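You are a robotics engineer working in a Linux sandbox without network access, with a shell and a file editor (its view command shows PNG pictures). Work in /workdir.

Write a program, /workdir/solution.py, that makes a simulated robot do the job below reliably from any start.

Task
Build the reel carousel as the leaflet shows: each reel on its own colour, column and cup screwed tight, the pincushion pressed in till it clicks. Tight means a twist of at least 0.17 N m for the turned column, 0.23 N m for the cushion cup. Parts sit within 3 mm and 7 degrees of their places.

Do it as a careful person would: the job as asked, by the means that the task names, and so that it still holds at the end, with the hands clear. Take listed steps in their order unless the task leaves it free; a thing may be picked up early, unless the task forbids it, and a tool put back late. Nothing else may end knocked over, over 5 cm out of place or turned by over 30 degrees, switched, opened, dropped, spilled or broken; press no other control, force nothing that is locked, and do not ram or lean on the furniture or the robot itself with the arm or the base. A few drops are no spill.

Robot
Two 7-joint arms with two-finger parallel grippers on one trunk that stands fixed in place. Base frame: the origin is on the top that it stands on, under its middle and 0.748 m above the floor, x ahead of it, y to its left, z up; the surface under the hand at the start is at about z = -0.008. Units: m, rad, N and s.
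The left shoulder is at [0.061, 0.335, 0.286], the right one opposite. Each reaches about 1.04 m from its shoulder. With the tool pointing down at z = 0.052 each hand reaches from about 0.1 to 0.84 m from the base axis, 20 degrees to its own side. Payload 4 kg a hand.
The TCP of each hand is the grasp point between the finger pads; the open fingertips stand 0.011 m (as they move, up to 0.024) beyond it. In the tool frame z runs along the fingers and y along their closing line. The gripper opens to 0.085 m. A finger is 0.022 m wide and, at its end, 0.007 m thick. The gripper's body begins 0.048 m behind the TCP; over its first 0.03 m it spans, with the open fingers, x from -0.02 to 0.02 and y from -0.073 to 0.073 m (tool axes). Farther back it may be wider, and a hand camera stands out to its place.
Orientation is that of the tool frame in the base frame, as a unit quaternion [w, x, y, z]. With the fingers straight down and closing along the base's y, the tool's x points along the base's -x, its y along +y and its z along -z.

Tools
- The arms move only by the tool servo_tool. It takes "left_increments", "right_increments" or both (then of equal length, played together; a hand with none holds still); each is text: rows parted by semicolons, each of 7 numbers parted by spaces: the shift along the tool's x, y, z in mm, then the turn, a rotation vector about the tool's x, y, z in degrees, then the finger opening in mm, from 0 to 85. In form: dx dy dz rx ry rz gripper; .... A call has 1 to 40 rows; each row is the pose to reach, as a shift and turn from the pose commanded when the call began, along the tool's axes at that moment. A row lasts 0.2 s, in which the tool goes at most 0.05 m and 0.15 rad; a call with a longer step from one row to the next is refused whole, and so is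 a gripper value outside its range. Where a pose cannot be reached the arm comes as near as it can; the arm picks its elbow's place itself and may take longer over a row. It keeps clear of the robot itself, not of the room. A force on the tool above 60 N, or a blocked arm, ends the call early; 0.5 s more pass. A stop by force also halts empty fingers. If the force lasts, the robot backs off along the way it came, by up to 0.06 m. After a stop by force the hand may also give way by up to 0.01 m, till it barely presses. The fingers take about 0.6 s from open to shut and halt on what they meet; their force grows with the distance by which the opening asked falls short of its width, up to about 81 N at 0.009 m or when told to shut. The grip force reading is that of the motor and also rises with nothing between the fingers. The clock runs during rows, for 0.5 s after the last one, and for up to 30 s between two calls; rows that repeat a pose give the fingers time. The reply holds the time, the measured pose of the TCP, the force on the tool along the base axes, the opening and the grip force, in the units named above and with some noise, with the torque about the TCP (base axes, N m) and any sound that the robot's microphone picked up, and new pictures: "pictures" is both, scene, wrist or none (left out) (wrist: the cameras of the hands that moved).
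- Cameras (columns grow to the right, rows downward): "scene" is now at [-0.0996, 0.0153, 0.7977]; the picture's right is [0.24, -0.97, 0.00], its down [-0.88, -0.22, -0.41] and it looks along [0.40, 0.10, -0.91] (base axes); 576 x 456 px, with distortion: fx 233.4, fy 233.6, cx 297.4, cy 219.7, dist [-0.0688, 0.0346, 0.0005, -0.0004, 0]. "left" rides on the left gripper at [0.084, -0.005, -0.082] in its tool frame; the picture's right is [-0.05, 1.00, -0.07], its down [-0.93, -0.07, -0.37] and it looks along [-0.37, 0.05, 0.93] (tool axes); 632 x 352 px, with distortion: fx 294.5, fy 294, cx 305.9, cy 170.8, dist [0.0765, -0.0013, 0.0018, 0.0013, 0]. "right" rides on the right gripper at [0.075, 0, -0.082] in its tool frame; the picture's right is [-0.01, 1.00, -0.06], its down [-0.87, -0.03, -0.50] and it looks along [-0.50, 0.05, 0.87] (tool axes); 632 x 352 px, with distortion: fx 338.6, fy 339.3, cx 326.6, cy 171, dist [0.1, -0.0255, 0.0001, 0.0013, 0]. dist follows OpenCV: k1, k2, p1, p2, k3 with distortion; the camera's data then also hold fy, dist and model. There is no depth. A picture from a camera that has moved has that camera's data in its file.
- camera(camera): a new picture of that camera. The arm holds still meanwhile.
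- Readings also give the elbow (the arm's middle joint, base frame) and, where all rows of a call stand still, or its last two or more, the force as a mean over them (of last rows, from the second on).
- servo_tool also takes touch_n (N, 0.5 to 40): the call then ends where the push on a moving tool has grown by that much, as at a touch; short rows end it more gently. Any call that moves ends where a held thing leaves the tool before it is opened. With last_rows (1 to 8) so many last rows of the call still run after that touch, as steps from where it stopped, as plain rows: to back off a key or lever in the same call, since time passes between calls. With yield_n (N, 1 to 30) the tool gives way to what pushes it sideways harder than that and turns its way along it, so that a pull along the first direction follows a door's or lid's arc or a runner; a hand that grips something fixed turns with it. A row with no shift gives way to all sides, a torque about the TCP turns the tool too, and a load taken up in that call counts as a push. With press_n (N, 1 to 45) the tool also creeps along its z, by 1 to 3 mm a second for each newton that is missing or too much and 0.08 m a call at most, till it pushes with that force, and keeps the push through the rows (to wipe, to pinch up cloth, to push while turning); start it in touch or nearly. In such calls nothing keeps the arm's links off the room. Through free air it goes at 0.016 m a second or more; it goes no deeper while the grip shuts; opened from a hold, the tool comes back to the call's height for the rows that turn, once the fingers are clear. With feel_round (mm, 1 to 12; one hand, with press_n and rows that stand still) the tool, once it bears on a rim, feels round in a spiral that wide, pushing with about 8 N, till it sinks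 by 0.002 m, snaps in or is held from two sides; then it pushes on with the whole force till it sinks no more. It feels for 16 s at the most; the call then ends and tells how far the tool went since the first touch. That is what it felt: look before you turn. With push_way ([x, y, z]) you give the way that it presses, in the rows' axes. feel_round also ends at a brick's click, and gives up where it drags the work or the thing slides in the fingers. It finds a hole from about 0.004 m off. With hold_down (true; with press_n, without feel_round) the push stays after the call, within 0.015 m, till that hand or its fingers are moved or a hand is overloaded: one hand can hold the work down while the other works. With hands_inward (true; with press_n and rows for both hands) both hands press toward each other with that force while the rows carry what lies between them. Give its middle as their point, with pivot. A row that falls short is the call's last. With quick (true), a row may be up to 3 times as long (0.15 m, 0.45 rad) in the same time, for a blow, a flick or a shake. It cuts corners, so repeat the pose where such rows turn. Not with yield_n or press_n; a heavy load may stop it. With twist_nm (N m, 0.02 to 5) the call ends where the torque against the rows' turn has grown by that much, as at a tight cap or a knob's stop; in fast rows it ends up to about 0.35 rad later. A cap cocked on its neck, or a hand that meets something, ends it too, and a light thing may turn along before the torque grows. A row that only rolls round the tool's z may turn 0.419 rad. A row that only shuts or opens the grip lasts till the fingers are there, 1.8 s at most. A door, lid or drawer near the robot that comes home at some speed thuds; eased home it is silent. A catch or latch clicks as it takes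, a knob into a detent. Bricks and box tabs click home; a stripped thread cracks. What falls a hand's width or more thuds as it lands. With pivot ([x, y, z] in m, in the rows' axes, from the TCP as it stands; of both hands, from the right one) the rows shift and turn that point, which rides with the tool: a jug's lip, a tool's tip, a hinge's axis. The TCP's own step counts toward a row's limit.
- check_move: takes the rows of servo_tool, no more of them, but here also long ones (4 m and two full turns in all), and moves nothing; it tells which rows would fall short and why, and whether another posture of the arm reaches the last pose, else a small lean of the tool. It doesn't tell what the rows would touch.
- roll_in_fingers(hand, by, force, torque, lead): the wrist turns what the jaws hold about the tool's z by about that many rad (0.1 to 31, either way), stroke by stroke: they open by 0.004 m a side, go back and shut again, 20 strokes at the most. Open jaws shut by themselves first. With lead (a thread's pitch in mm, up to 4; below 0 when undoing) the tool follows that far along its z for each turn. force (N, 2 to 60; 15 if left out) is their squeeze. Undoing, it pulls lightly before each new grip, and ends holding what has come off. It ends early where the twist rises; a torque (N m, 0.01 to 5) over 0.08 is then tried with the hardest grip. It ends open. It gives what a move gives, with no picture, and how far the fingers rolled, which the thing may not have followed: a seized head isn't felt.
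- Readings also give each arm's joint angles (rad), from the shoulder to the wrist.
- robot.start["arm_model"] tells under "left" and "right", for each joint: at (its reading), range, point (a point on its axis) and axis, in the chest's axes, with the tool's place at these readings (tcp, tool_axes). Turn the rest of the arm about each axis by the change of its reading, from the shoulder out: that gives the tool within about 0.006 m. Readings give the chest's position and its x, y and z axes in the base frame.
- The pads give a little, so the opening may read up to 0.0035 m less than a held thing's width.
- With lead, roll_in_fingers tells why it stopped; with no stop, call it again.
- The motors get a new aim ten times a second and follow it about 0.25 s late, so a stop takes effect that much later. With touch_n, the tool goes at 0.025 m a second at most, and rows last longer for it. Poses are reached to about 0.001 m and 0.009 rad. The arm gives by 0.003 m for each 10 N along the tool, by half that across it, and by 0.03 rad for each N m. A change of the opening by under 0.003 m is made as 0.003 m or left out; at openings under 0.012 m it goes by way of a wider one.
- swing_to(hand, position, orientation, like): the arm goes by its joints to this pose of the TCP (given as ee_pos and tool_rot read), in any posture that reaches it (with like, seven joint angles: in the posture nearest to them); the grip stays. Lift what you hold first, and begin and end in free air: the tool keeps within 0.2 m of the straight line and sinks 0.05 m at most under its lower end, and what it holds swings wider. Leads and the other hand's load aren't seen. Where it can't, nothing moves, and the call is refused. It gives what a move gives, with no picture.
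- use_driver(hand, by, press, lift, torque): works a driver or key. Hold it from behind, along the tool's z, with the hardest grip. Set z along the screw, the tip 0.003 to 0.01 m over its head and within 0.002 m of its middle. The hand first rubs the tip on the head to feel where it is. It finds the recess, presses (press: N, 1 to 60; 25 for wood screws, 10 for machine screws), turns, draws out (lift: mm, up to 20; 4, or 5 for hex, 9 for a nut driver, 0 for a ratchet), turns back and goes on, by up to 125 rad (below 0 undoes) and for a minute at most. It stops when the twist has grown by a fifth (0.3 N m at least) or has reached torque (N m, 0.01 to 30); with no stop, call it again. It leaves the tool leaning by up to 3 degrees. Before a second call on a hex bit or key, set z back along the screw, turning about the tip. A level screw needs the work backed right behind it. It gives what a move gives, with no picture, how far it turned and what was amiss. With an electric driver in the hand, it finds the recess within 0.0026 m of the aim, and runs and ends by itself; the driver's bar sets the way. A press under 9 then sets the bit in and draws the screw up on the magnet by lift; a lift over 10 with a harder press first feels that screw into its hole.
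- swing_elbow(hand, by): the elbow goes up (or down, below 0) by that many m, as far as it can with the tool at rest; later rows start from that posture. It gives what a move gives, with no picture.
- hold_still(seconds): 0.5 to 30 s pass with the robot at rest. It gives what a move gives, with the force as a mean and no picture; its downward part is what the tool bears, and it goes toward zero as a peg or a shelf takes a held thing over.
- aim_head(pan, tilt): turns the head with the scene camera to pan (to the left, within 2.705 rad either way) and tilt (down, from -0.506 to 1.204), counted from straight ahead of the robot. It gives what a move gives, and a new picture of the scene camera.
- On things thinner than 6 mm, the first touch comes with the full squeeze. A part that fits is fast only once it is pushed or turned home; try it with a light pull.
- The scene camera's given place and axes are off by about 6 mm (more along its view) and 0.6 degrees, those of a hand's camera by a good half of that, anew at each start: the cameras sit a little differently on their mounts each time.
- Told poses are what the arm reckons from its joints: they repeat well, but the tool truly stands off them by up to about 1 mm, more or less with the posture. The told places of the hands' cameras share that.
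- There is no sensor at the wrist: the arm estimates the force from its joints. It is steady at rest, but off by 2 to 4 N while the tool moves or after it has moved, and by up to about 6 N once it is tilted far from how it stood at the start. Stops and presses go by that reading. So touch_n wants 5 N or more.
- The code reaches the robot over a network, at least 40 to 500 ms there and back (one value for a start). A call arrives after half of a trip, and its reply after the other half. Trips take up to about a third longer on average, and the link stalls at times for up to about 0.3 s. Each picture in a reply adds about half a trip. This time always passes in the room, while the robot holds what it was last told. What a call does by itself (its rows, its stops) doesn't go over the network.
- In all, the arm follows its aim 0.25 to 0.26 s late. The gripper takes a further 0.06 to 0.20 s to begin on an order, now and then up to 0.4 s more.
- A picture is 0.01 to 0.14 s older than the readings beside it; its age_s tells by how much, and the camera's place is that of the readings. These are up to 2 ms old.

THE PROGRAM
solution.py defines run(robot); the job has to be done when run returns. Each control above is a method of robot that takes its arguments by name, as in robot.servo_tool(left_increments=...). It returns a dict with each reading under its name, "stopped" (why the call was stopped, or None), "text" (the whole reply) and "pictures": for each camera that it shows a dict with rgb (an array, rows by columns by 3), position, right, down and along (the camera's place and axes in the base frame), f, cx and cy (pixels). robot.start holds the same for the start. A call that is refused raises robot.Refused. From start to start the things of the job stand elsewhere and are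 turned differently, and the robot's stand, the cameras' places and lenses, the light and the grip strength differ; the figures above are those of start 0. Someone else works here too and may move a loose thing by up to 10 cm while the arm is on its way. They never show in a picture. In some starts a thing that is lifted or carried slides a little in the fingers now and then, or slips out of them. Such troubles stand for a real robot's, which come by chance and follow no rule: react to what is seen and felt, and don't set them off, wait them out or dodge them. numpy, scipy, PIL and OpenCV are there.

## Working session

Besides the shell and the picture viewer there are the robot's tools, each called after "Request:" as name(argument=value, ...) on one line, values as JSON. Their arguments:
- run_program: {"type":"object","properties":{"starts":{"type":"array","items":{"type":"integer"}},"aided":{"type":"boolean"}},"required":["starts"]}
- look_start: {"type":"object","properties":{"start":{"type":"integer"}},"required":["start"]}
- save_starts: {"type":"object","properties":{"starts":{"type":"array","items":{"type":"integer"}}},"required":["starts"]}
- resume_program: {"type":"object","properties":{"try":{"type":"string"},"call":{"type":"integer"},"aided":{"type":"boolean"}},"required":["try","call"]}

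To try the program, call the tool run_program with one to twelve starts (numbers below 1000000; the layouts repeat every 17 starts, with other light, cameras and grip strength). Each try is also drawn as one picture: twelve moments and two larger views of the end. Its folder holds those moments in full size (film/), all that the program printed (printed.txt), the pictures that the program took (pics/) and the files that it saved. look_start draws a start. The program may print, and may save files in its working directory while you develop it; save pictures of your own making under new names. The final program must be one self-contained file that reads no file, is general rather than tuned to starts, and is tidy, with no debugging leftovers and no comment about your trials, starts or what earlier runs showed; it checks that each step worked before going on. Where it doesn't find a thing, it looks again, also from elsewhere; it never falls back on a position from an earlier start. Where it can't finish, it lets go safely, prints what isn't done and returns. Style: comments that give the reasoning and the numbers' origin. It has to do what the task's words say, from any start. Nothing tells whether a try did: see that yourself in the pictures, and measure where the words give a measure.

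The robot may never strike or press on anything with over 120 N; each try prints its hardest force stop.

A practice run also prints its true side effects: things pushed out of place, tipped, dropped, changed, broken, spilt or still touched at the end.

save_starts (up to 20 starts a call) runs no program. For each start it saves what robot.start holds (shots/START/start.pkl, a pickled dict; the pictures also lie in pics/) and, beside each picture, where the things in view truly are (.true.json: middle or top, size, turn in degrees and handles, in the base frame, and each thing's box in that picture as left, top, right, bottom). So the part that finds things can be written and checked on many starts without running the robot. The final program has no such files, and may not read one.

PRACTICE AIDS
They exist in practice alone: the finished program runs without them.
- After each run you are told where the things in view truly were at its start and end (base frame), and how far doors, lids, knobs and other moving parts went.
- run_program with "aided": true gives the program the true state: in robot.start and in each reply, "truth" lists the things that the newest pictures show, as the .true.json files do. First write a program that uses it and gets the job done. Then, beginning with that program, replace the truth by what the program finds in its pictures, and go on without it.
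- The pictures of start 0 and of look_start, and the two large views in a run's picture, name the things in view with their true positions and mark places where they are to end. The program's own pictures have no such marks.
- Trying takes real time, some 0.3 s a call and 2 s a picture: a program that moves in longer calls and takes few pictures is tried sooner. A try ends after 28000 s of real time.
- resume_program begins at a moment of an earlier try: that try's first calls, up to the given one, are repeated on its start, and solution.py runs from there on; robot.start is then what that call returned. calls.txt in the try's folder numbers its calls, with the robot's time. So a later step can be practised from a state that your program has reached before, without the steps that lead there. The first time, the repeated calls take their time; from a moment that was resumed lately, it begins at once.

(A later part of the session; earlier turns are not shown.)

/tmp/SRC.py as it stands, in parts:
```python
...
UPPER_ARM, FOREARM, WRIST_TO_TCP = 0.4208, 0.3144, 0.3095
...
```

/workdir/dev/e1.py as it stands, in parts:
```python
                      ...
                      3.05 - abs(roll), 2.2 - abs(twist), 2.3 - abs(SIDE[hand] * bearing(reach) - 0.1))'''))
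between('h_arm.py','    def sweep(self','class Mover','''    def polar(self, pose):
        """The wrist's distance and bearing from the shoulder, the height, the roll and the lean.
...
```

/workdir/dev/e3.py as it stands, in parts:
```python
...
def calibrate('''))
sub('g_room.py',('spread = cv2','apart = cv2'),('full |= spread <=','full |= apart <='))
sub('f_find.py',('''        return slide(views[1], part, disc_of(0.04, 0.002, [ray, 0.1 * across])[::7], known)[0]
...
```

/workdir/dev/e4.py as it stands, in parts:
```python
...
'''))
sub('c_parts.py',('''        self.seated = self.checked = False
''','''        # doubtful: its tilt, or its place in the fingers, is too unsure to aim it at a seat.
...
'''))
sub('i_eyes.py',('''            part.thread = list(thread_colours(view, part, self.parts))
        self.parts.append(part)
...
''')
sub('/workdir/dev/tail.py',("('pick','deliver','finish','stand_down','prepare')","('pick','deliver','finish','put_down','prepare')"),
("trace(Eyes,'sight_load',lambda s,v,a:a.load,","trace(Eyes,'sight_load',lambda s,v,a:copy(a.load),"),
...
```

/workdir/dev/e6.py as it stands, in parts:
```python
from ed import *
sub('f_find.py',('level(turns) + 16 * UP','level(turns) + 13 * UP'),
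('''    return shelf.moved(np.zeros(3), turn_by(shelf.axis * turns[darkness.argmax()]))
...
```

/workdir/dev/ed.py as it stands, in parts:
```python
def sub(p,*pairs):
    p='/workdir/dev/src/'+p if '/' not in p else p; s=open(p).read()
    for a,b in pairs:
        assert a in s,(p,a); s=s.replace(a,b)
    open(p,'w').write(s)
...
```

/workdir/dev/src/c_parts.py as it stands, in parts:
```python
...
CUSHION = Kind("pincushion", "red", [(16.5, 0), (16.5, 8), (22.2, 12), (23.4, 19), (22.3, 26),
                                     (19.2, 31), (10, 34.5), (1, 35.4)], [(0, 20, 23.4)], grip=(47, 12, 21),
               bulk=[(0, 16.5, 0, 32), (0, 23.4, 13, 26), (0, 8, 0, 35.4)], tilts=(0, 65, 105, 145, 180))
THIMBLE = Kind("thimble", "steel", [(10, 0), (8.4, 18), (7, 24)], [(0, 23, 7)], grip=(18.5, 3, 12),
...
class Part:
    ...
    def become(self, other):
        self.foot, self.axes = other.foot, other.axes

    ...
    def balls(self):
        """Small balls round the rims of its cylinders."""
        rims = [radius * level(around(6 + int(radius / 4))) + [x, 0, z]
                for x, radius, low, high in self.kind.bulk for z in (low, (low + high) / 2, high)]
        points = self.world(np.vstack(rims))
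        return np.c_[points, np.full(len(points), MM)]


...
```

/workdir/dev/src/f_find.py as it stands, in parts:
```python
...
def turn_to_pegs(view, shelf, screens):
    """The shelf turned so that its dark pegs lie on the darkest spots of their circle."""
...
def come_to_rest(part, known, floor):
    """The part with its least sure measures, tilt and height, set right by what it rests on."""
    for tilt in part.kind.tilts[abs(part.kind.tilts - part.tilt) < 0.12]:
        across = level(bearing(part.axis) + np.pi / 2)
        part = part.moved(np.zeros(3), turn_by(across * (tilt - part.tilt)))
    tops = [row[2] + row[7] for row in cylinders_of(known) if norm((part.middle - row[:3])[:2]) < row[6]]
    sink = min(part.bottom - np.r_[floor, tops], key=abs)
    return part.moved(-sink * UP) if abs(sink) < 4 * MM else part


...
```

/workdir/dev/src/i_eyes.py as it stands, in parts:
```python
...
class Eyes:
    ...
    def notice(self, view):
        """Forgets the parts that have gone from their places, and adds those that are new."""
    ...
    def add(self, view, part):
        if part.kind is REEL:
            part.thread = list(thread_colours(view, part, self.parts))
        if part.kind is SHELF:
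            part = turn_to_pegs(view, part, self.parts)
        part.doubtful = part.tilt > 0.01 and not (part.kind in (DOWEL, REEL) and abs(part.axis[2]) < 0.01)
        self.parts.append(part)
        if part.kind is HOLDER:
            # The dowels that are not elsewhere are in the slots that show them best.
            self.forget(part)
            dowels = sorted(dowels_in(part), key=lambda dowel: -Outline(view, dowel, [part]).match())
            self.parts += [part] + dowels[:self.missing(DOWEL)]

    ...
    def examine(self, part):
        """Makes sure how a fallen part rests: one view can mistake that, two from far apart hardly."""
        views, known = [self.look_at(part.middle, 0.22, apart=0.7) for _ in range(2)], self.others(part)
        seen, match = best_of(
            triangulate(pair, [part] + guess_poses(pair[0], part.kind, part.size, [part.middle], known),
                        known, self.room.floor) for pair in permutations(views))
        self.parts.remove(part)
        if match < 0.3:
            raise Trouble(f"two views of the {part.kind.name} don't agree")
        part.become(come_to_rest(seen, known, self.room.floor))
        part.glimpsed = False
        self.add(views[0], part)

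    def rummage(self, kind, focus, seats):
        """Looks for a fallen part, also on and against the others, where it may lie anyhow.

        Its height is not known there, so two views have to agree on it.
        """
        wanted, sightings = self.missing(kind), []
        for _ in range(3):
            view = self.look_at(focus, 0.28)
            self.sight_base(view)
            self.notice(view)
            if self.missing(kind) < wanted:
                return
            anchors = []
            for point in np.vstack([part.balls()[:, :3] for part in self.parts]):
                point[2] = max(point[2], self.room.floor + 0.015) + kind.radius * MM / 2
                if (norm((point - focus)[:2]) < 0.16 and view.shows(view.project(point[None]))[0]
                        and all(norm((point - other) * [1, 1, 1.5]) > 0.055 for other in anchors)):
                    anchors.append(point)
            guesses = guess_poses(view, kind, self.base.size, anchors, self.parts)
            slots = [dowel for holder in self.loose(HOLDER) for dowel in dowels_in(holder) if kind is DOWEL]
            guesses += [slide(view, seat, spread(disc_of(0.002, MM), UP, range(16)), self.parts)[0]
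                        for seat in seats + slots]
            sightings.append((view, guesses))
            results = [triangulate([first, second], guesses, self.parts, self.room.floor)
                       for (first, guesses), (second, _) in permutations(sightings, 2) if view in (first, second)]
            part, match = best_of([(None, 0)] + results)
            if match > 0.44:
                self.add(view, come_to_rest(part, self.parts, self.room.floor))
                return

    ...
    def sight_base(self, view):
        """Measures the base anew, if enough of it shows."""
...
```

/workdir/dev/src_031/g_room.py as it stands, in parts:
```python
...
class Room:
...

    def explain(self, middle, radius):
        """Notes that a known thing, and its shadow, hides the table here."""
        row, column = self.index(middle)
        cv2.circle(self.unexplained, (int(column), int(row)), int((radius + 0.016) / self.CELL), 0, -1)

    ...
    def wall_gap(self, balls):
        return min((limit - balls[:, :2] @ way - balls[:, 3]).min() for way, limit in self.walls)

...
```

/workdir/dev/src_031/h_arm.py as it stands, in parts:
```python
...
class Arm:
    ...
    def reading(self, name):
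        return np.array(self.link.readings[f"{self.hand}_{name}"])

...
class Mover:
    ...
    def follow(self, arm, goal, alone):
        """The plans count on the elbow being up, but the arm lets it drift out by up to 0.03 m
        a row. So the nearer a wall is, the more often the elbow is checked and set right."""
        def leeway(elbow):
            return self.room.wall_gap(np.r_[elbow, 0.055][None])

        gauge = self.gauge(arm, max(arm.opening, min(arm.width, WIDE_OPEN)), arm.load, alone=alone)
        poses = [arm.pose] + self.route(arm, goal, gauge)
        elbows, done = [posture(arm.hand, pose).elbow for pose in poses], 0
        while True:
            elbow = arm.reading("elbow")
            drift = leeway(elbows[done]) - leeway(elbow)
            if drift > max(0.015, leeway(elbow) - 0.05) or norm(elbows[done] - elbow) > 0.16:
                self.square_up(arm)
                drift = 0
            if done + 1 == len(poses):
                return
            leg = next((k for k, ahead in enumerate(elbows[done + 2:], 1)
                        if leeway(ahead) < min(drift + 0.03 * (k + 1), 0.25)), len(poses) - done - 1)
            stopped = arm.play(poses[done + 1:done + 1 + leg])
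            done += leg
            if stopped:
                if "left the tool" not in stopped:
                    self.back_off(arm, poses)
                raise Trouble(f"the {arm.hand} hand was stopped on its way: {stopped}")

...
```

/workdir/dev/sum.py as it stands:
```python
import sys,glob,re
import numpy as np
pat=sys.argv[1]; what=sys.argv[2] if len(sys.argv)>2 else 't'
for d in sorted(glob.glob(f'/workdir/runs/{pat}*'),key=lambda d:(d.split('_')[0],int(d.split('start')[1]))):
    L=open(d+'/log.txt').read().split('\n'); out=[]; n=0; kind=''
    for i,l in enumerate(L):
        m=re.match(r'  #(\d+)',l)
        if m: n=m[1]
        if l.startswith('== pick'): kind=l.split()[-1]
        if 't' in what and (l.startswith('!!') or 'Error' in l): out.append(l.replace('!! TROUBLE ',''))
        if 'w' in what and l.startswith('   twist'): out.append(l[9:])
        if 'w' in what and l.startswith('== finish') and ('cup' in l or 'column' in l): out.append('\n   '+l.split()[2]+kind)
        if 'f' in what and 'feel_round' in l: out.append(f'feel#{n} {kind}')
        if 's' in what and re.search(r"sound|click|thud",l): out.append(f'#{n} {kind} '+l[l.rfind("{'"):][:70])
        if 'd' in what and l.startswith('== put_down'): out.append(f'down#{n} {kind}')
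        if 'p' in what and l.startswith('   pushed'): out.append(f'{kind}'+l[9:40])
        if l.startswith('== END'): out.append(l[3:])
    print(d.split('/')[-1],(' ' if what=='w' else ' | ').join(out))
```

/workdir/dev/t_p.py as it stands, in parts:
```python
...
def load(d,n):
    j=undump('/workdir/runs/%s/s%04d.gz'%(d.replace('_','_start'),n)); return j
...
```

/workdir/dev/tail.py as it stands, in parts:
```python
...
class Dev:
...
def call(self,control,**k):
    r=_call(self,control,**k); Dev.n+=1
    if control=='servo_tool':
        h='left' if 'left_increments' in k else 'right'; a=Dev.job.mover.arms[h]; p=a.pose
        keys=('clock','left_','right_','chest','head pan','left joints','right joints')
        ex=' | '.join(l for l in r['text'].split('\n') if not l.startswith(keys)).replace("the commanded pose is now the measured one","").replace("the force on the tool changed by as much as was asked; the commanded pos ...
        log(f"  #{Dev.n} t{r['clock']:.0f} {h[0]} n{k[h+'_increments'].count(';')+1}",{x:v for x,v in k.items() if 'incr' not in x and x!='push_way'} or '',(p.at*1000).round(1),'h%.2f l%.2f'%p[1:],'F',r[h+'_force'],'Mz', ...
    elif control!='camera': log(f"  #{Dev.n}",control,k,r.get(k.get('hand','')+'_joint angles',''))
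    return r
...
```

```bash
cd /workdir/dev; cat > /tmp/e.py <<'E'
import sys; sys.path.insert(0,'/workdir/dev')
from ed import *
sub('f_find.py',("""    for tilt in part.kind.tilts[abs(part.kind.tilts - part.tilt) < 0.12]:
""","""    # The pincushion's dome looks much the same over 20 degrees either way.
    vague = np.where(part.kind.tilts == 0, 0.4, 0.12) if part.kind is CUSHION else 0.12
    for tilt in part.kind.tilts[abs(part.kind.tilts - part.tilt) < vague]:
"""))
sub('c_parts.py',("tilts=(0, 65, 105, 145, 180)","tilts=(0, 59, 90, 125, 180)"))
sub('h_arm.py',("min(drift + 0.03 * (k + 1), 0.25)","min(drift + 0.03 * (k + 1), UPPER_ARM)"))
sub('i_eyes.py',("            part = turn_to_pegs(view, part, self.parts)\n","            part.become(turn_to_pegs(view, part, self.parts))\n"),
("""            self.sight_base(view)
            self.notice(view)
""","""            # The fallen part itself may cover much of the base.
            with suppress(Trouble):
                self.sight_base(view)
            self.notice(view)
"""),
("        part.doubtful = part.tilt > 0.01","        part.seated = False\n        part.doubtful = part.tilt > 0.01"),
("""        part.glimpsed = False
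""","""        part.glimpsed = False
        self.room.widen(part.balls())
"""))
sub('g_room.py',("""    def explain(self""","""    def widen(self, points):
        \"\"\"A wall's shadow makes it seem nearer than it is; a part that lies there sets that right.\"\"\"
        self.walls = [(way, max(limit, (points[:, :2] @ way).max())) for way, limit in self.walls]

    def explain(self"""))
sub('/workdir/dev/tail.py',("'q%.1f,%.1f,%.1f'","'L%.2f'%Dev.job.room.wall_gap(np.r_[a.reading('elbow'),.055][None]),'q%.1f,%.1f,%.1f'"))
E
python3 /tmp/e.py && ./mk.sh - ; grep -h "pincushion.*tilt[0-9]* red" ../runs/03[14]*/log.txt | grep -o "tilt[0-9]* red" | sort | uniq -c; grep -h "cup.*tilt[0-9]* cushion" ../runs/03[14]*/log.txt | grep -o "tilt[0-9]* cushion" | sort | uniq -c; python3 - <<'E'
import gzip,pickle,glob
for f in sorted(glob.glob('/workdir/runs/031_start145/v06[0-4]*.gz')):
    print(f[-7:-3],[(t['tilt'],t['centre']) for t in pickle.load(gzip.open(f))['truth'] if 'pincushion' in t['name']],end=' ')
E
```

```text
     34 tilt0 red
      7 tilt180 red
      5 tilt59 red
     12 tilt0 cushion
     57 tilt90 cushion
0600 [] 0602 [] 0604 [] 0606 [] 0609 [] 0611 [] 0614 [] 0617 [] 0620 [] 0627 [] 0634 [] 0637 [] 0643 [] 
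```

Request:
run_program(starts=[221,222,223,224,225,226,227,228,229,230,231,233], aided=true)

```text
start 221: the program ran to its end; ended at 1024 s after 552 calls; force stops 0; side effects: none; picture: runs/035_start221/film.png
truly, at the start (base frame, m): carousel base middle [0.384, 0.059, 0.01], turned -83.0 degrees; red cotton reel middle [0.265, -0.079, 0.014], turned 67.0 degrees; reel dowel middle [0.206, 0.407, 0.032], turned -113.0 degrees; blue cotton reel middle [0.174, -0.12, 0.014], turned -153.0 degrees; reel dowel middle [0.226, 0.37, 0.032], turned -7.0 degrees; green cotton reel middle [0.321, -0.308, 0.014], turned -72.0 degrees; reel dowel middle [0.246, 0.333, 0.032], turned -71.0 degrees; white cotton reel middle [0.189, 0.028, 0.014], turned 20.0 degrees; reel dowel middle [0.266, 0.296, 0.032], turned -102.0 degrees; purple cotton reel middle [0.491, -0.233, 0.014], turned -168.0 degrees; reel dowel middle [0.286, 0.258, 0.032], turned 143.0 degrees; black cotton reel middle [0.445, -0.099, 0.014], turned 172.0 degrees; thimble shelf middle [0.427, 0.296, 0.003], turned 33.0 degrees; steel thimble middle [0.276, -0.164, 0.004], turned -11.0 degrees; steel thimble middle [0.333, -0.18, 0.004], turned 47.0 degrees; turned column middle [0.479, 0.539, 0.009], turned -69.0 degrees
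truly, at the end (base frame, m): carousel base middle [0.384, 0.06, 0.009], turned -86.0 degrees; red cotton reel middle [0.388, -0.009, 0.037], turned -8.0 degrees; green cotton reel middle [0.442, 0.1, 0.037], turned -71.0 degrees; reel dowel middle [0.321, 0.091, 0.032], turned -115.0 degrees; white cotton reel middle [0.38, 0.13, 0.037], turned 111.0 degrees; reel dowel middle [0.379, 0.13, 0.032], turned 34.0 degrees; purple cotton reel middle [0.321, 0.091, 0.037], turned -77.0 degrees; reel dowel middle [0.442, 0.099, 0.032], turned 129.0 degrees; black cotton reel middle [0.326, 0.022, 0.037], turned -126.0 degrees; thimble shelf middle [0.384, 0.06, 0.127], turned 94.0 degrees; steel thimble middle [0.381, 0.105, 0.136], turned 169.0 degrees; steel thimble middle [0.387, 0.015, 0.136], turned 3.0 degrees; turned column middle [0.384, 0.06, 0.08], turned 41.0 degrees; cushion cup middle [0.384, 0.06, 0.15], turned -165.0 degrees; red pincushion middle [0.384, 0.06, 0.175], turned 83.0 degrees; mill tower middle [0.219, -0.519, 0.056], turned -117.0 degrees

start 222: the program ran to its end; ended at 1135 s after 601 calls; force stops 0; side effects: none; picture: runs/035_start222/film.png
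truly, at the start (base frame, m): carousel base middle [0.311, 0.34, 0.01], turned -104.0 degrees; reel dowel middle [0.112, 0.618, 0.03], turned 113.0 degrees; red cotton reel middle [0.284, 0.146, 0.014], turned 41.0 degrees; reel dowel middle [0.094, 0.585, 0.03], turned 45.0 degrees; blue cotton reel middle [0.393, 0.11, 0.014], turned 40.0 degrees; reel dowel middle [0.075, 0.551, 0.03], turned -69.0 degrees; green cotton reel middle [0.047, 0.17, 0.014], turned 117.0 degrees; reel dowel middle [0.057, 0.518, 0.03], turned -73.0 degrees; white cotton reel middle [0.11, 0.151, 0.014], turned 161.0 degrees; purple cotton reel middle [0.176, 0.197, 0.014], turned 119.0 degrees; black cotton reel middle [0.408, 0.001, 0.014], turned -89.0 degrees; thimble shelf middle [0.447, 0.777, 0.004], turned 126.0 degrees; steel thimble middle [0.112, 0.241, 0.005], turned -24.0 degrees; steel thimble middle [0.191, 0.007, 0.005], turned 98.0 degrees; turned column middle [0.299, 0.746, 0.01], turned -85.0 degrees; cushion cup middle [0.239, 0.063, 0.006], turned 87.0 degrees
truly, at the end (base frame, m): carousel base middle [0.315, 0.344, 0.01], turned -112.0 degrees; red cotton reel middle [0.292, 0.285, 0.035], turned -144.0 degrees; blue cotton reel middle [0.354, 0.295, 0.035], turned -55.0 degrees; green cotton reel middle [0.377, 0.352, 0.035], turned -173.0 degrees; reel dowel middle [0.338, 0.402, 0.03], turned -132.0 degrees; white cotton reel middle [0.339, 0.402, 0.035], turned -114.0 degrees; reel dowel middle [0.377, 0.352, 0.03], turned -47.0 degrees; purple cotton reel middle [0.275, 0.394, 0.035], turned 98.0 degrees; reel dowel middle [0.276, 0.394, 0.03], turned 44.0 degrees; black cotton reel middle [0.252, 0.335, 0.035], turned -93.0 degrees; thimble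 shelf middle [0.315, 0.344, 0.116], turned 67.0 degrees; steel thimble middle [0.3, 0.306, 0.124], turned -176.0 degrees; steel thimble middle [0.33, 0.38, 0.124], turned -67.0 degrees; turned column middle [0.315, 0.344, 0.074], turned 122.0 degrees; cushion cup middle [0.315, 0.344, 0.137], turned -1.0 degrees; red pincushion middle [0.315, 0.344, 0.16], turned 22.0 degrees

start 223: the program ran to its end; ended at 1197 s after 516 calls; force stops 0; side effects: none; picture: runs/035_start223/film.png
truly, at the start (base frame, m): carousel base middle [0.216, 0.063, 0.008], turned 66.0 degrees; red cotton reel middle [0.125, -0.213, 0.012], turned 79.0 degrees; reel dowel middle [0.194, 0.415, 0.03], turned -178.0 degrees; blue cotton reel middle [0.156, -0.277, 0.012], turned -99.0 degrees; reel dowel middle [0.191, 0.374, 0.03], turned 35.0 degrees; green cotton reel middle [0.126, -0.038, 0.012], turned 55.0 degrees; reel dowel middle [0.188, 0.333, 0.03], turned -169.0 degrees; white cotton reel middle [0.397, 0.128, 0.012], turned 111.0 degrees; reel dowel middle [0.186, 0.292, 0.03], turned 93.0 degrees; purple cotton reel middle [0.205, -0.192, 0.012], turned 167.0 degrees; reel dowel middle [0.183, 0.251, 0.03], turned 82.0 degrees; black cotton reel middle [0.262, -0.073, 0.012], turned -138.0 degrees; thimble shelf middle [0.382, 0.299, 0.002], turned -19.0 degrees; steel thimble middle [0.382, -0.028, 0.003], turned 91.0 degrees; steel thimble middle [0.357, -0.3, 0.003], turned -158.0 degrees; turned column middle [0.476, 0.467, 0.008], turned -102.0 degrees
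truly, at the end (base frame, m): carousel base middle [0.22, 0.069, 0.008], turned 50.0 degrees; reel dowel middle [0.243, 0.005, 0.03], turned 131.0 degrees; reel dowel middle [0.176, 0.017, 0.03], turned 60.0 degrees; blue cotton reel middle [0.195, 0.132, 0.035], turned -146.0 degrees; reel dowel middle [0.152, 0.08, 0.03], turned -90.0 degrees; green cotton reel middle [0.153, 0.08, 0.035], turned 158.0 degrees; white cotton reel middle [0.176, 0.016, 0.035], turned 123.0 degrees; purple cotton reel middle [0.243, 0.006, 0.035], turned 104.0 degrees; thimble shelf middle [0.22, 0.069, 0.122], turned -130.0 degrees; steel thimble middle [0.247, 0.102, 0.131], turned -165.0 degrees; steel thimble middle [0.192, 0.036, 0.131], turned 21.0 degrees; turned column middle [0.22, 0.069, 0.077], turned -95.0 degrees; cushion cup middle [0.22, 0.069, 0.145], turned 62.0 degrees; red pincushion middle [0.22, 0.069, 0.169], turned 138.0 degrees

start 224: the program ran to its end; ended at 1113 s after 602 calls; force stops 0; side effects: none; picture: runs/035_start224/film.png
truly, at the start (base frame, m): carousel base middle [0.368, -0.117, 0.015], turned -104.0 degrees; reel dowel middle [0.095, 0.238, 0.037], turned 75.0 degrees; red cotton reel middle [0.267, -0.231, 0.019], turned 6.0 degrees; reel dowel middle [0.104, 0.196, 0.037], turned 32.0 degrees; blue cotton reel middle [0.244, -0.365, 0.019], turned 114.0 degrees; reel dowel middle [0.113, 0.154, 0.037], turned -18.0 degrees; green cotton reel middle [0.334, -0.461, 0.019], turned -141.0 degrees; reel dowel middle [0.121, 0.111, 0.037], turned -142.0 degrees; white cotton reel middle [0.339, -0.392, 0.019], turned 26.0 degrees; reel dowel middle [0.13, 0.069, 0.037], turned -39.0 degrees; purple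 cotton reel middle [0.401, -0.247, 0.019], turned 54.0 degrees; reel dowel middle [0.139, 0.027, 0.037], turned -161.0 degrees; black cotton reel middle [0.497, -0.325, 0.019], turned -103.0 degrees; thimble shelf middle [0.547, 0.233, 0.008], turned 89.0 degrees; steel thimble middle [0.139, -0.325, 0.009], turned -174.0 degrees; steel thimble middle [0.541, -0.397, 0.009], turned -39.0 degrees
truly, at the end (base frame, m): carousel base middle [0.37, -0.119, 0.015], turned -106.0 degrees; reel dowel middle [0.419, -0.171, 0.037], turned 108.0 degrees; red cotton reel middle [0.35, -0.188, 0.043], turned 36.0 degrees; reel dowel middle [0.35, -0.188, 0.037], turned 49.0 degrees; blue cotton reel middle [0.42, -0.171, 0.043], turned 4.0 degrees; green cotton reel middle [0.44, -0.102, 0.043], turned -111.0 degrees; reel dowel middle [0.321, -0.067, 0.037], turned 173.0 degrees; white cotton reel middle [0.391, -0.051, 0.043], turned 56.0 degrees; reel dowel middle [0.391, -0.051, 0.037], turned 67.0 degrees; purple cotton reel middle [0.321, -0.066, 0.043], turned 24.0 degrees; reel dowel middle [0.439, -0.103, 0.037], turned -161.0 degrees; black cotton reel middle [0.301, -0.136, 0.043], turned 32.0 degrees; thimble shelf middle [0.371, -0.12, 0.135], turned -109.0 degrees; steel thimble middle [0.386, -0.078, 0.144], turned -98.0 degrees; steel thimble middle [0.356, -0.162, 0.144], turned -69.0 degrees; turned column middle [0.37, -0.119, 0.087], turned 117.0 degrees

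start 225: the program ran to its end; ended at 1014 s after 519 calls; force stops 0; side effects: none; picture: runs/035_start225/film.png
truly, at the start (base frame, m): carousel base middle [0.388, 0.24, 0.009], turned -105.0 degrees; reel dowel middle [0.418, 0.611, 0.03], turned -37.0 degrees; red cotton reel middle [0.441, 0.125, 0.013], turned -1.0 degrees; reel dowel middle [0.399, 0.576, 0.03], turned -115.0 degrees; blue cotton reel middle [0.418, 0.051, 0.013], turned 156.0 degrees; green cotton reel middle [0.299, -0.013, 0.013], turned -56.0 degrees; white cotton reel middle [0.248, 0.063, 0.013], turned -139.0 degrees; purple cotton reel middle [0.25, 0.179, 0.013], turned -146.0 degrees; black cotton reel middle [0.111, -0.08, 0.013], turned 168.0 degrees; thimble shelf middle [0.208, 0.467, 0.003], turned -42.0 degrees; steel thimble middle [0.391, 0.011, 0.004], turned 82.0 degrees; steel thimble middle [0.235, 0.114, 0.004], turned -153.0 degrees; turned column middle [0.48, 0.4, 0.009], turned -98.0 degrees; cushion cup middle [0.307, -0.187, 0.005], turned -172.0 degrees; red pincushion middle [0.379, -0.083, 0.01], turned 68.0 degrees; dowel holder middle [0.371, 0.524, 0.004], turned -118.0 degrees
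truly, at the end (base frame, m): carousel base middle [0.389, 0.241, 0.009], turned -126.0 degrees; red cotton reel middle [0.351, 0.188, 0.035], turned -38.0 degrees; blue cotton reel middle [0.416, 0.181, 0.035], turned 148.0 degrees; green cotton reel middle [0.454, 0.234, 0.035], turned 71.0 degrees; reel dowel middle [0.362, 0.301, 0.03], turned 168.0 degrees; white cotton reel middle [0.427, 0.294, 0.035], turned 33.0 degrees; reel dowel middle [0.427, 0.294, 0.03], turned -54.0 degrees; purple cotton reel middle [0.362, 0.3, 0.035], turned 11.0 degrees; reel dowel middle [0.454, 0.234, 0.03], turned 162.0 degrees; black cotton reel middle [0.323, 0.246, 0.035], turned 146.0 degrees; thimble shelf middle [0.389, 0.241, 0.119], turned -126.0 degrees; steel thimble middle [0.414, 0.274, 0.128], turned -98.0 degrees; steel thimble middle [0.364, 0.207, 0.128], turned 131.0 degrees; turned column middle [0.389, 0.241, 0.075], turned -7.0 degrees; cushion cup middle [0.389, 0.241, 0.141], turned 126.0 degrees; red pincushion middle [0.389, 0.241, 0.164], turned 68.0 degrees

start 226: the program ran to its end; ended at 1114 s after 682 calls; force stops 0; side effects: none; picture: runs/035_start226/film.png
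truly, at the start (base frame, m): carousel base middle [0.337, -0.203, 0.016], turned -90.0 degrees; reel dowel middle [0.269, 0.177, 0.038], turned 25.0 degrees; reel dowel middle [0.259, 0.136, 0.038], turned -35.0 degrees; blue cotton reel middle [0.358, -0.368, 0.02], turned 100.0 degrees; reel dowel middle [0.249, 0.095, 0.038], turned -55.0 degrees; green cotton reel middle [0.186, -0.129, 0.02], turned 45.0 degrees; reel dowel middle [0.239, 0.053, 0.038], turned -20.0 degrees; white cotton reel middle [0.231, -0.392, 0.02], turned -89.0 degrees; reel dowel middle [0.229, 0.012, 0.038], turned -124.0 degrees; purple cotton reel middle [0.062, -0.52, 0.02], turned 112.0 degrees; reel dowel middle [0.219, -0.029, 0.038], turned 84.0 degrees; black cotton reel middle [0.159, -0.194, 0.02], turned -75.0 degrees; thimble shelf middle [0.367, 0.003, 0.009], turned 18.0 degrees; steel thimble middle [0.075, -0.243, 0.01], turned -147.0 degrees; steel thimble middle [0.358, -0.566, 0.01], turned -65.0 degrees; turned column middle [0.45, 0.214, 0.016], turned 91.0 degrees
truly, at the end (base frame, m): carousel base middle [0.338, -0.203, 0.016], turned -127.0 degrees; reel dowel middle [0.366, -0.267, 0.038], turned 68.0 degrees; red cotton reel middle [0.295, -0.257, 0.043], turned -81.0 degrees; reel dowel middle [0.296, -0.258, 0.038], turned -156.0 degrees; blue cotton reel middle [0.365, -0.267, 0.043], turned 100.0 degrees; reel dowel middle [0.268, -0.194, 0.038], turned -11.0 degrees; green cotton reel middle [0.408, -0.212, 0.043], turned 131.0 degrees; white cotton reel middle [0.274, -0.032, 0.014], turned -45.0 degrees; reel dowel middle [0.265, -0.041, 0.013], turned -45.0 degrees; purple cotton reel middle [0.311, -0.137, 0.043], turned -83.0 degrees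; reel dowel middle [0.408, -0.211, 0.038], turned 69.0 degrees; black cotton reel middle [0.268, -0.193, 0.043], turned -32.0 degrees; thimble shelf middle [0.339, -0.203, 0.134], turned 53.0 degrees; steel thimble middle [0.312, -0.239, 0.143], turned 49.0 degrees; steel thimble middle [0.365, -0.168, 0.143], turned -20.0 degrees; turned column middle [0.338, -0.203, 0.087], turned 51.0 degrees

start 227: the program ran to its end; ended at 1164 s after 596 calls; force stops 0; side effects: none; picture: runs/035_start227/film.png
truly, at the start (base frame, m): carousel base middle [0.394, -0.057, 0.011], turned 70.0 degrees; red cotton reel middle [0.316, -0.405, 0.015], turned -42.0 degrees; blue cotton reel middle [0.165, -0.148, 0.015], turned 53.0 degrees; green cotton reel middle [0.234, -0.236, 0.015], turned -24.0 degrees; white cotton reel middle [0.38, -0.404, 0.015], turned -168.0 degrees; purple cotton reel middle [0.375, -0.356, 0.015], turned 25.0 degrees; black cotton reel middle [0.438, -0.308, 0.015], turned -93.0 degrees; thimble shelf middle [0.332, 0.154, 0.005], turned 53.0 degrees; steel thimble middle [0.5, -0.283, 0.006], turned 56.0 degrees; steel thimble middle [0.17, -0.327, 0.006], turned 10.0 degrees; turned column middle [0.31, 0.296, 0.011], turned 80.0 degrees; cushion cup middle [0.341, -0.229, 0.007], turned -122.0 degrees; red pincushion middle [0.46, -0.43, 0.012], turned 105.0 degrees; sail cross middle [0.46, -0.583, 0.036], turned -83.0 degrees; sail holder middle [0.46, -0.583, 0.016], turned -83.0 degrees; leaflet middle [0.604, 0.002, 0.136], turned -84.0 degrees
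truly, at the end (base frame, m): carousel base middle [0.405, -0.064, 0.011], turned 64.0 degrees; reel dowel middle [0.44, -0.117, 0.031], turned -121.0 degrees; red cotton reel middle [0.433, -0.007, 0.036], turned 30.0 degrees; reel dowel middle [0.377, -0.122, 0.031], turned -132.0 degrees; blue cotton reel middle [0.369, -0.011, 0.036], turned -10.0 degrees; reel dowel middle [0.341, -0.069, 0.031], turned -159.0 degrees; green cotton reel middle [0.342, -0.07, 0.036], turned -57.0 degrees; white cotton reel middle [0.378, -0.122, 0.036], turned 159.0 degrees; purple cotton reel middle [0.44, -0.118, 0.036], turned 172.0 degrees; black cotton reel middle [0.469, -0.059, 0.036], turned -126.0 degrees; thimble shelf middle [0.404, -0.064, 0.118], turned 65.0 degrees; steel thimble middle [0.421, -0.028, 0.127], turned 71.0 degrees; steel thimble middle [0.388, -0.101, 0.127], turned -126.0 degrees; turned column middle [0.405, -0.064, 0.076], turned -22.0 degrees; cushion cup middle [0.405, -0.064, 0.139], turned -80.0 degrees; red pincushion middle [0.405, -0.064, 0.162], turned -60.0 degrees

start 228: the program ran to its end; ended at 1264 s after 580 calls; force stops 0; side effects: none; picture: runs/035_start228/film.png
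truly, at the start (base frame, m): carousel base middle [0.364, 0.408, 0.012], turned -62.0 degrees; reel dowel middle [0.099, 0.705, 0.034], turned -130.0 degrees; red cotton reel middle [0.164, 0.246, 0.016], turned 120.0 degrees; reel dowel middle [0.125, 0.671, 0.034], turned -142.0 degrees; blue cotton reel middle [0.241, 0.3, 0.016], turned 53.0 degrees; reel dowel middle [0.15, 0.638, 0.034], turned 24.0 degrees; green cotton reel middle [0.13, 0.435, 0.016], turned 166.0 degrees; reel dowel middle [0.175, 0.604, 0.034], turned 98.0 degrees; white cotton reel middle [0.551, -0.036, 0.016], turned 1.0 degrees; reel dowel middle [0.201, 0.57, 0.034], turned 37.0 degrees; purple cotton reel middle [0.406, 0.118, 0.016], turned 119.0 degrees; reel dowel middle [0.226, 0.536, 0.034], turned -82.0 degrees; black cotton reel middle [0.265, 0.137, 0.016], turned 94.0 degrees; thimble shelf middle [0.383, 0.581, 0.006], turned -94.0 degrees; steel thimble middle [0.333, 0.055, 0.007], turned 16.0 degrees; steel thimble middle [0.186, 0.103, 0.007], turned -56.0 degrees
truly, at the end (base frame, m): carousel base middle [0.363, 0.41, 0.012], turned -73.0 degrees; red cotton reel middle [0.382, 0.344, 0.039], turned -30.0 degrees; blue cotton reel middle [0.43, 0.395, 0.039], turned 82.0 degrees; reel dowel middle [0.295, 0.426, 0.034], turned -6.0 degrees; green cotton reel middle [0.41, 0.462, 0.039], turned 150.0 degrees; reel dowel middle [0.342, 0.477, 0.034], turned 128.0 degrees; white cotton reel middle [0.343, 0.477, 0.039], turned 46.0 degrees; reel dowel middle [0.411, 0.461, 0.034], turned 39.0 degrees; purple cotton reel middle [0.294, 0.426, 0.039], turned 69.0 degrees; black cotton reel middle [0.315, 0.36, 0.039], turned -115.0 degrees; thimble shelf middle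 [0.363, 0.411, 0.129], turned -72.0 degrees; steel thimble middle [0.349, 0.452, 0.139], turned -164.0 degrees; steel thimble middle [0.376, 0.368, 0.139], turned 170.0 degrees; turned column middle [0.363, 0.41, 0.083], turned 36.0 degrees; cushion cup middle [0.363, 0.41, 0.153], turned -60.0 degrees; red pincushion middle [0.363, 0.41, 0.178], turned 11.0 degrees

start 229: the program ran to its end; ended at 1109 s after 548 calls; force stops 0; side effects: none; picture: runs/035_start229/film.png
truly, at the start (base frame, m): carousel base middle [0.228, 0.152, 0.007], turned -67.0 degrees; reel dowel middle [0.314, 0.533, 0.027], turned 95.0 degrees; red cotton reel middle [0.438, -0.003, 0.011], turned 93.0 degrees; reel dowel middle [0.292, 0.502, 0.027], turned -33.0 degrees; blue cotton reel middle [0.491, -0.159, 0.011], turned -166.0 degrees; reel dowel middle [0.269, 0.47, 0.027], turned -160.0 degrees; green cotton reel middle [0.458, -0.053, 0.011], turned 135.0 degrees; reel dowel middle [0.247, 0.438, 0.027], turned -138.0 degrees; white cotton reel middle [0.458, 0.055, 0.011], turned 161.0 degrees; reel dowel middle [0.225, 0.407, 0.027], turned 163.0 degrees; purple cotton reel middle [0.398, 0.1, 0.011], turned 5.0 degrees; reel dowel middle [0.203, 0.375, 0.027], turned -131.0 degrees; black cotton reel middle [0.463, -0.23, 0.011], turned 172.0 degrees; thimble shelf middle [0.493, 0.542, 0.001], turned 79.0 degrees; steel thimble middle [0.273, -0.08, 0.002], turned -161.0 degrees; steel thimble middle [0.316, -0.137, 0.002], turned 147.0 degrees
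truly, at the end (base frame, m): carousel base middle [0.227, 0.153, 0.007], turned -67.0 degrees; reel dowel middle [0.29, 0.145, 0.027], turned -24.0 degrees; red cotton reel middle [0.252, 0.094, 0.032], turned 95.0 degrees; reel dowel middle [0.251, 0.094, 0.027], turned 133.0 degrees; blue cotton reel middle [0.289, 0.145, 0.032], turned 134.0 degrees; reel dowel middle [0.188, 0.103, 0.027], turned 80.0 degrees; green cotton reel middle [0.266, 0.204, 0.032], turned 150.0 degrees; white cotton reel middle [0.202, 0.212, 0.032], turned -153.0 degrees; purple cotton reel middle [0.163, 0.16, 0.032], turned 111.0 degrees; black cotton reel middle [0.188, 0.104, 0.032], turned -112.0 degrees; thimble shelf middle [0.227, 0.153, 0.114], turned -67.0 degrees; steel thimble middle [0.21, 0.191, 0.123], turned -56.0 degrees; steel thimble middle [0.243, 0.116, 0.123], turned 42.0 degrees; cushion cup middle [0.227, 0.153, 0.136], turned 125.0 degrees; red pincushion middle [0.227, 0.153, 0.159], turned 155.0 degrees

start 230: the program ran to its end; ended at 1068 s after 539 calls; force stops 0; side effects: none; picture: runs/035_start230/film.png
truly, at the start (base frame, m): carousel base middle [0.314, 0.18, 0.015], turned -81.0 degrees; reel dowel middle [0.326, 0.502, 0.035], turned -62.0 degrees; red cotton reel middle [0.448, 0.082, 0.019], turned 31.0 degrees; reel dowel middle [0.322, 0.464, 0.035], turned -1.0 degrees; blue cotton reel middle [0.268, -0.212, 0.019], turned 91.0 degrees; reel dowel middle [0.318, 0.425, 0.035], turned 94.0 degrees; green cotton reel middle [0.451, 0.209, 0.019], turned 64.0 degrees; reel dowel middle [0.314, 0.387, 0.035], turned -150.0 degrees; white cotton reel middle [0.453, -0.215, 0.019], turned -61.0 degrees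; reel dowel middle [0.31, 0.349, 0.035], turned 70.0 degrees; purple cotton reel middle [0.137, -0.05, 0.019], turned 153.0 degrees; reel dowel middle [0.306, 0.31, 0.035], turned -98.0 degrees; black cotton reel middle [0.153, -0.102, 0.019], turned 104.0 degrees; thimble shelf middle [0.474, 0.371, 0.009], turned -125.0 degrees; steel thimble middle [0.415, -0.026, 0.01], turned -120.0 degrees; steel thimble middle [0.31, -0.028, 0.01], turned 178.0 degrees
truly, at the end (base frame, m): carousel base middle [0.315, 0.18, 0.015], turned -82.0 degrees; red cotton reel middle [0.324, 0.116, 0.04], turned -15.0 degrees; blue cotton reel middle [0.374, 0.156, 0.04], turned 1.0 degrees; green cotton reel middle [0.366, 0.218, 0.04], turned 108.0 degrees; reel dowel middle [0.256, 0.203, 0.035], turned -150.0 degrees; white cotton reel middle [0.306, 0.242, 0.04], turned 73.0 degrees; reel dowel middle [0.306, 0.243, 0.035], turned -35.0 degrees; purple cotton reel middle [0.256, 0.203, 0.04], turned 152.0 degrees; reel dowel middle [0.365, 0.219, 0.035], turned -68.0 degrees; black cotton reel middle [0.265, 0.14, 0.04], turned 58.0 degrees; thimble shelf middle [0.315, 0.18, 0.122], turned 97.0 degrees; steel thimble middle [0.31, 0.22, 0.131], turned 60.0 degrees; steel thimble middle [0.321, 0.14, 0.131], turned 58.0 degrees; turned column middle [0.315, 0.18, 0.08], turned 173.0 degrees; cushion cup middle [0.315, 0.18, 0.143], turned 132.0 degrees; red pincushion middle [0.315, 0.18, 0.166], turned 138.0 degrees

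start 231: the program ran to its end; ended at 986 s after 536 calls; force stops 0; side effects: none; picture: runs/035_start231/film.png
truly, at the start (base frame, m): carousel base middle [0.386, 0.103, 0.018], turned 82.0 degrees; red cotton reel middle [0.155, -0.044, 0.022], turned -100.0 degrees; blue cotton reel middle [0.398, -0.06, 0.022], turned 31.0 degrees; green cotton reel middle [0.306, -0.054, 0.022], turned -102.0 degrees; reel dowel middle [0.179, 0.398, 0.04], turned -124.0 degrees; white cotton reel middle [0.369, -0.117, 0.022], turned 125.0 degrees; reel dowel middle [0.171, 0.356, 0.04], turned 21.0 degrees; purple cotton reel middle [0.593, -0.251, 0.022], turned 130.0 degrees; reel dowel middle [0.163, 0.314, 0.04], turned -5.0 degrees; black cotton reel middle [0.313, 0.288, 0.022], turned -159.0 degrees; thimble shelf middle [0.357, 0.429, 0.011], turned 108.0 degrees; steel thimble middle [0.187, 0.175, 0.012], turned -110.0 degrees; steel thimble middle [0.504, -0.102, 0.012], turned -100.0 degrees; cushion cup middle [0.238, 0.113, 0.013], turned -107.0 degrees; red pincushion middle [0.459, -0.024, 0.018], turned 59.0 degrees; leaflet middle [0.603, 0.128, 0.125], turned -91.0 degrees
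truly, at the end (base frame, m): carousel base middle [0.387, 0.106, 0.018], turned 87.0 degrees; reel dowel middle [0.446, 0.068, 0.04], turned -110.0 degrees; red cotton reel middle [0.39, 0.177, 0.045], turned -84.0 degrees; blue cotton reel middle [0.327, 0.144, 0.045], turned -59.0 degrees; green cotton reel middle [0.325, 0.074, 0.045], turned -41.0 degrees; white cotton reel middle [0.384, 0.035, 0.045], turned 96.0 degrees; reel dowel middle [0.39, 0.176, 0.04], turned 112.0 degrees; purple cotton reel middle [0.446, 0.067, 0.045], turned -154.0 degrees; black cotton reel middle [0.449, 0.138, 0.045], turned -174.0 degrees; thimble shelf middle [0.387, 0.105, 0.136], turned 87.0 degrees; steel thimble middle [0.389, 0.151, 0.146], turned -81.0 degrees; steel thimble middle [0.385, 0.061, 0.146], turned 81.0 degrees; turned column middle [0.387, 0.106, 0.089], turned 173.0 degrees; cushion cup middle [0.387, 0.106, 0.16], turned -4.0 degrees; red pincushion middle [0.387, 0.106, 0.185], turned 44.0 degrees

start 233: the program ran to its end; ended at 1364 s after 608 calls; force stops 0; side effects: none; picture: runs/035_start233/film.png
truly, at the start (base frame, m): carousel base middle [0.291, 0.045, 0.01], turned -100.0 degrees; red cotton reel middle [0.148, -0.018, 0.014], turned 124.0 degrees; blue cotton reel middle [0.213, -0.211, 0.014], turned -104.0 degrees; green cotton reel middle [0.153, -0.248, 0.014], turned -6.0 degrees; reel dowel middle [0.181, 0.366, 0.031], turned -122.0 degrees; white cotton reel middle [0.138, -0.107, 0.014], turned -178.0 degrees; reel dowel middle [0.18, 0.327, 0.031], turned -23.0 degrees; purple cotton reel middle [0.063, -0.245, 0.014], turned -74.0 degrees; reel dowel middle [0.178, 0.289, 0.031], turned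 -144.0 degrees; black cotton reel middle [0.303, -0.314, 0.014], turned 168.0 degrees; thimble shelf middle [0.278, 0.285, 0.005], turned 157.0 degrees; steel thimble middle [0.31, -0.235, 0.006], turned 119.0 degrees; steel thimble middle [0.1, 0.022, 0.006], turned 42.0 degrees; turned column middle [0.445, 0.34, 0.01], turned -110.0 degrees; cushion cup middle [0.391, -0.089, 0.007], turned -162.0 degrees; red pincushion middle [0.315, -0.131, 0.011], turned -21.0 degrees
truly, at the end (base frame, m): carousel base middle [0.288, 0.028, 0.01], turned -106.0 degrees; reel dowel middle [0.332, -0.018, 0.031], turned -26.0 degrees; red cotton reel middle [0.271, -0.033, 0.036], turned 108.0 degrees; reel dowel middle [0.27, -0.033, 0.031], turned 126.0 degrees; blue cotton reel middle [0.332, -0.018, 0.036], turned -120.0 degrees; reel dowel middle [0.226, 0.013, 0.031], turned -47.0 degrees; white cotton reel middle [0.305, 0.089, 0.036], turned -179.0 degrees; purple cotton reel middle [0.244, 0.074, 0.036], turned 89.0 degrees; black cotton reel middle [0.226, 0.013, 0.036], turned -43.0 degrees; thimble shelf middle [0.288, 0.029, 0.118], turned -107.0 degrees; steel thimble middle [0.277, -0.01, 0.126], turned -16.0 degrees; steel thimble middle [0.299, 0.067, 0.126], turned 87.0 degrees; turned column middle [0.288, 0.028, 0.075], turned 146.0 degrees; cushion cup middle [0.288, 0.028, 0.139], turned 46.0 degrees; red pincushion middle [0.288, 0.028, 0.162], turned -111.0 degrees
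```

```bash
cd /workdir/dev; python3 sum.py 035 tfp | cut -c1-420; for d in ../runs/035*; do echo -n "$(grep -c leant $d/log.txt)/$(grep -o ' L[-0-9.]* ' $d/log.txt | tr -d ' L' | sort -n | head -1) "; done; echo; python3 - <<'E'
import gzip,pickle,glob
last=None
for f in sorted(glob.glob('/workdir/runs/035_start226/v0*.gz')):
    for t in pickle.load(gzip.open(f))['truth']:
        if 'white' in t['name'] and int(f[-7:-3])>300: print(f[-7:-3],t['tilt'],[round(c*1000) for c in t['centre']],end='; ')
E
```

```text
035_start221 pincushion -0.8 clicks 1 | END #552 t1024 cpu64
035_start222 feel#273 dowel | pincushion -0.4 clicks 1 | #530 in deliver: the thimble did not go in | #537 in deliver: the thimble did not go in | #557 in confirm: the thimble is not where it was | END #601 t1135 cpu105
035_start223 feel#244 dowel | feel#263 dowel | pincushion -0.6 clicks 1 | END #516 t1197 cpu62
035_start224 #98 in put_down: the left hand was stopped on its way: stopped in row 5 (left hand): the held thing left the tool; the commanded pose is now the measured one | pincushion -1.5 clicks 1 | END #602 t1112 cpu166
035_start225 pincushion -0.9 clicks 1 | END #519 t1014 cpu67
035_start226 #121 in confirm: the column is not where it was | #394 in deliver: the left hand was stopped on its way: stopped in row 8 (left hand): the held thing left the tool; the commanded pose is now the measured one | pincushion -0.6 clicks 1 | END #682 t1114 cpu93
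035_start227 feel#450 cup | pincushion -1.0 clicks 1 | END #596 t1164 cpu64
035_start228 pincushion -1.5 clicks 1 | #478 in pick: the fingers don't hold the thimble | #514 in put_down: the right hand was stopped on its way: stopped in row 7 (right hand): the held thing left the tool; the commanded pose is now the measured one | END #580 t1264 cpu133
035_start229 #391 in pick: the cup has moved | feel#421 cup | pincushion -0.6 clicks 1 | END #548 t1109 cpu72
035_start230 feel#100 column | feel#194 dowel | feel#383 shelf | feel#400 cup | pincushion -0.4 clicks 1 | END #539 t1068 cpu64
035_start231 pincushion -1.6 clicks 1 | END #536 t986 cpu68
035_start233 feel#288 dowel | dowel 0.2 clicks 0 | feel#449 cup | pincushion -1.2 clicks 1 | END #608 t1363 cpu71
0/0.12 0/0.18 0/0.18 0/0.05 0/0.17 0/0.05 0/0.02 0/0.22 0/0.13 0/0.20 0/0.15 0/0.08 
0303 0 [231, -392, 20]; 0310 0 [231, -392, 20]; 0313 0 [231, -392, 20]; 0321 0 [231, -392, 20]; 0328 0 [231, -392, 20]; 0331 0 [231, -392, 20]; 0339 0 [231, -392, 20]; 0346 0 [231, -392, 20]; 0352 0 [231, -392, 20]; 0361 0 [231, -392, 20]; 0368 0 [231, -392, 20]; 0370 0 [231, -392, 20]; 0376 0 [231, -392, 20]; 0383 0 [231, -392, 20]; 0388 0 [231, -392, 20]; 0397 0 [231, -392, 20]; 0399 0 [231, -392, 20]; 0401 0 [231, -392, 20]; 0404 0 [231, -392, 20]; 0408 0 [231, -392, 20]; 0410 0 [231, -392, 20]; 0418 0 [231, -392, 20]; 0426 0 [231, -392, 20]; 0433 0 [231, -392, 20]; 0440 0 [231, -392, 20]; 0442 0 [231, -392, 20]; 0451 0 [364, -139, 111]; 0458 0 [365, -140, 43]; 0465 0 [365, -140, 43]; 0471 0 [365, -140, 43]; 0478 0 [365, -140, 43]; 0480 0 [365, -140, 43]; 0488 0 [365, -140, 43]; 0495 0 [365, -140, 43]; 0500 0 [365, -140, 43]; 0503 0 [365, -140, 43]; 0505 0 [365, -140, 43]; 0512 0 [365, -140, 43]; 0519 0 [365, -140, 43]; 0521 0 [365, -140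, 43]; 0528 0 [365, -140, 43]; 0535 0 [365, -140, 43]; 0537 0 [365, -140, 43]; 0544 0 [365, -140, 43]; 0552 0 [365, -140, 43]; 0612 90 [274, -32, 14]; 0613 90 [274, -32, 14]; 0614 90 [274, -32, 14]; 0617 90 [274, -32, 14]; 0624 90 [274, -32, 14]; 0631 90 [274, -32, 14]; 0643 90 [274, -32, 14]; 0652 90 [274, -32, 14]; 0659 90 [274, -32, 14]; 0667 90 [274, -32, 14]; 0674 90 [274, -32, 14]; 0681 90 [274, -32, 14]; 
```

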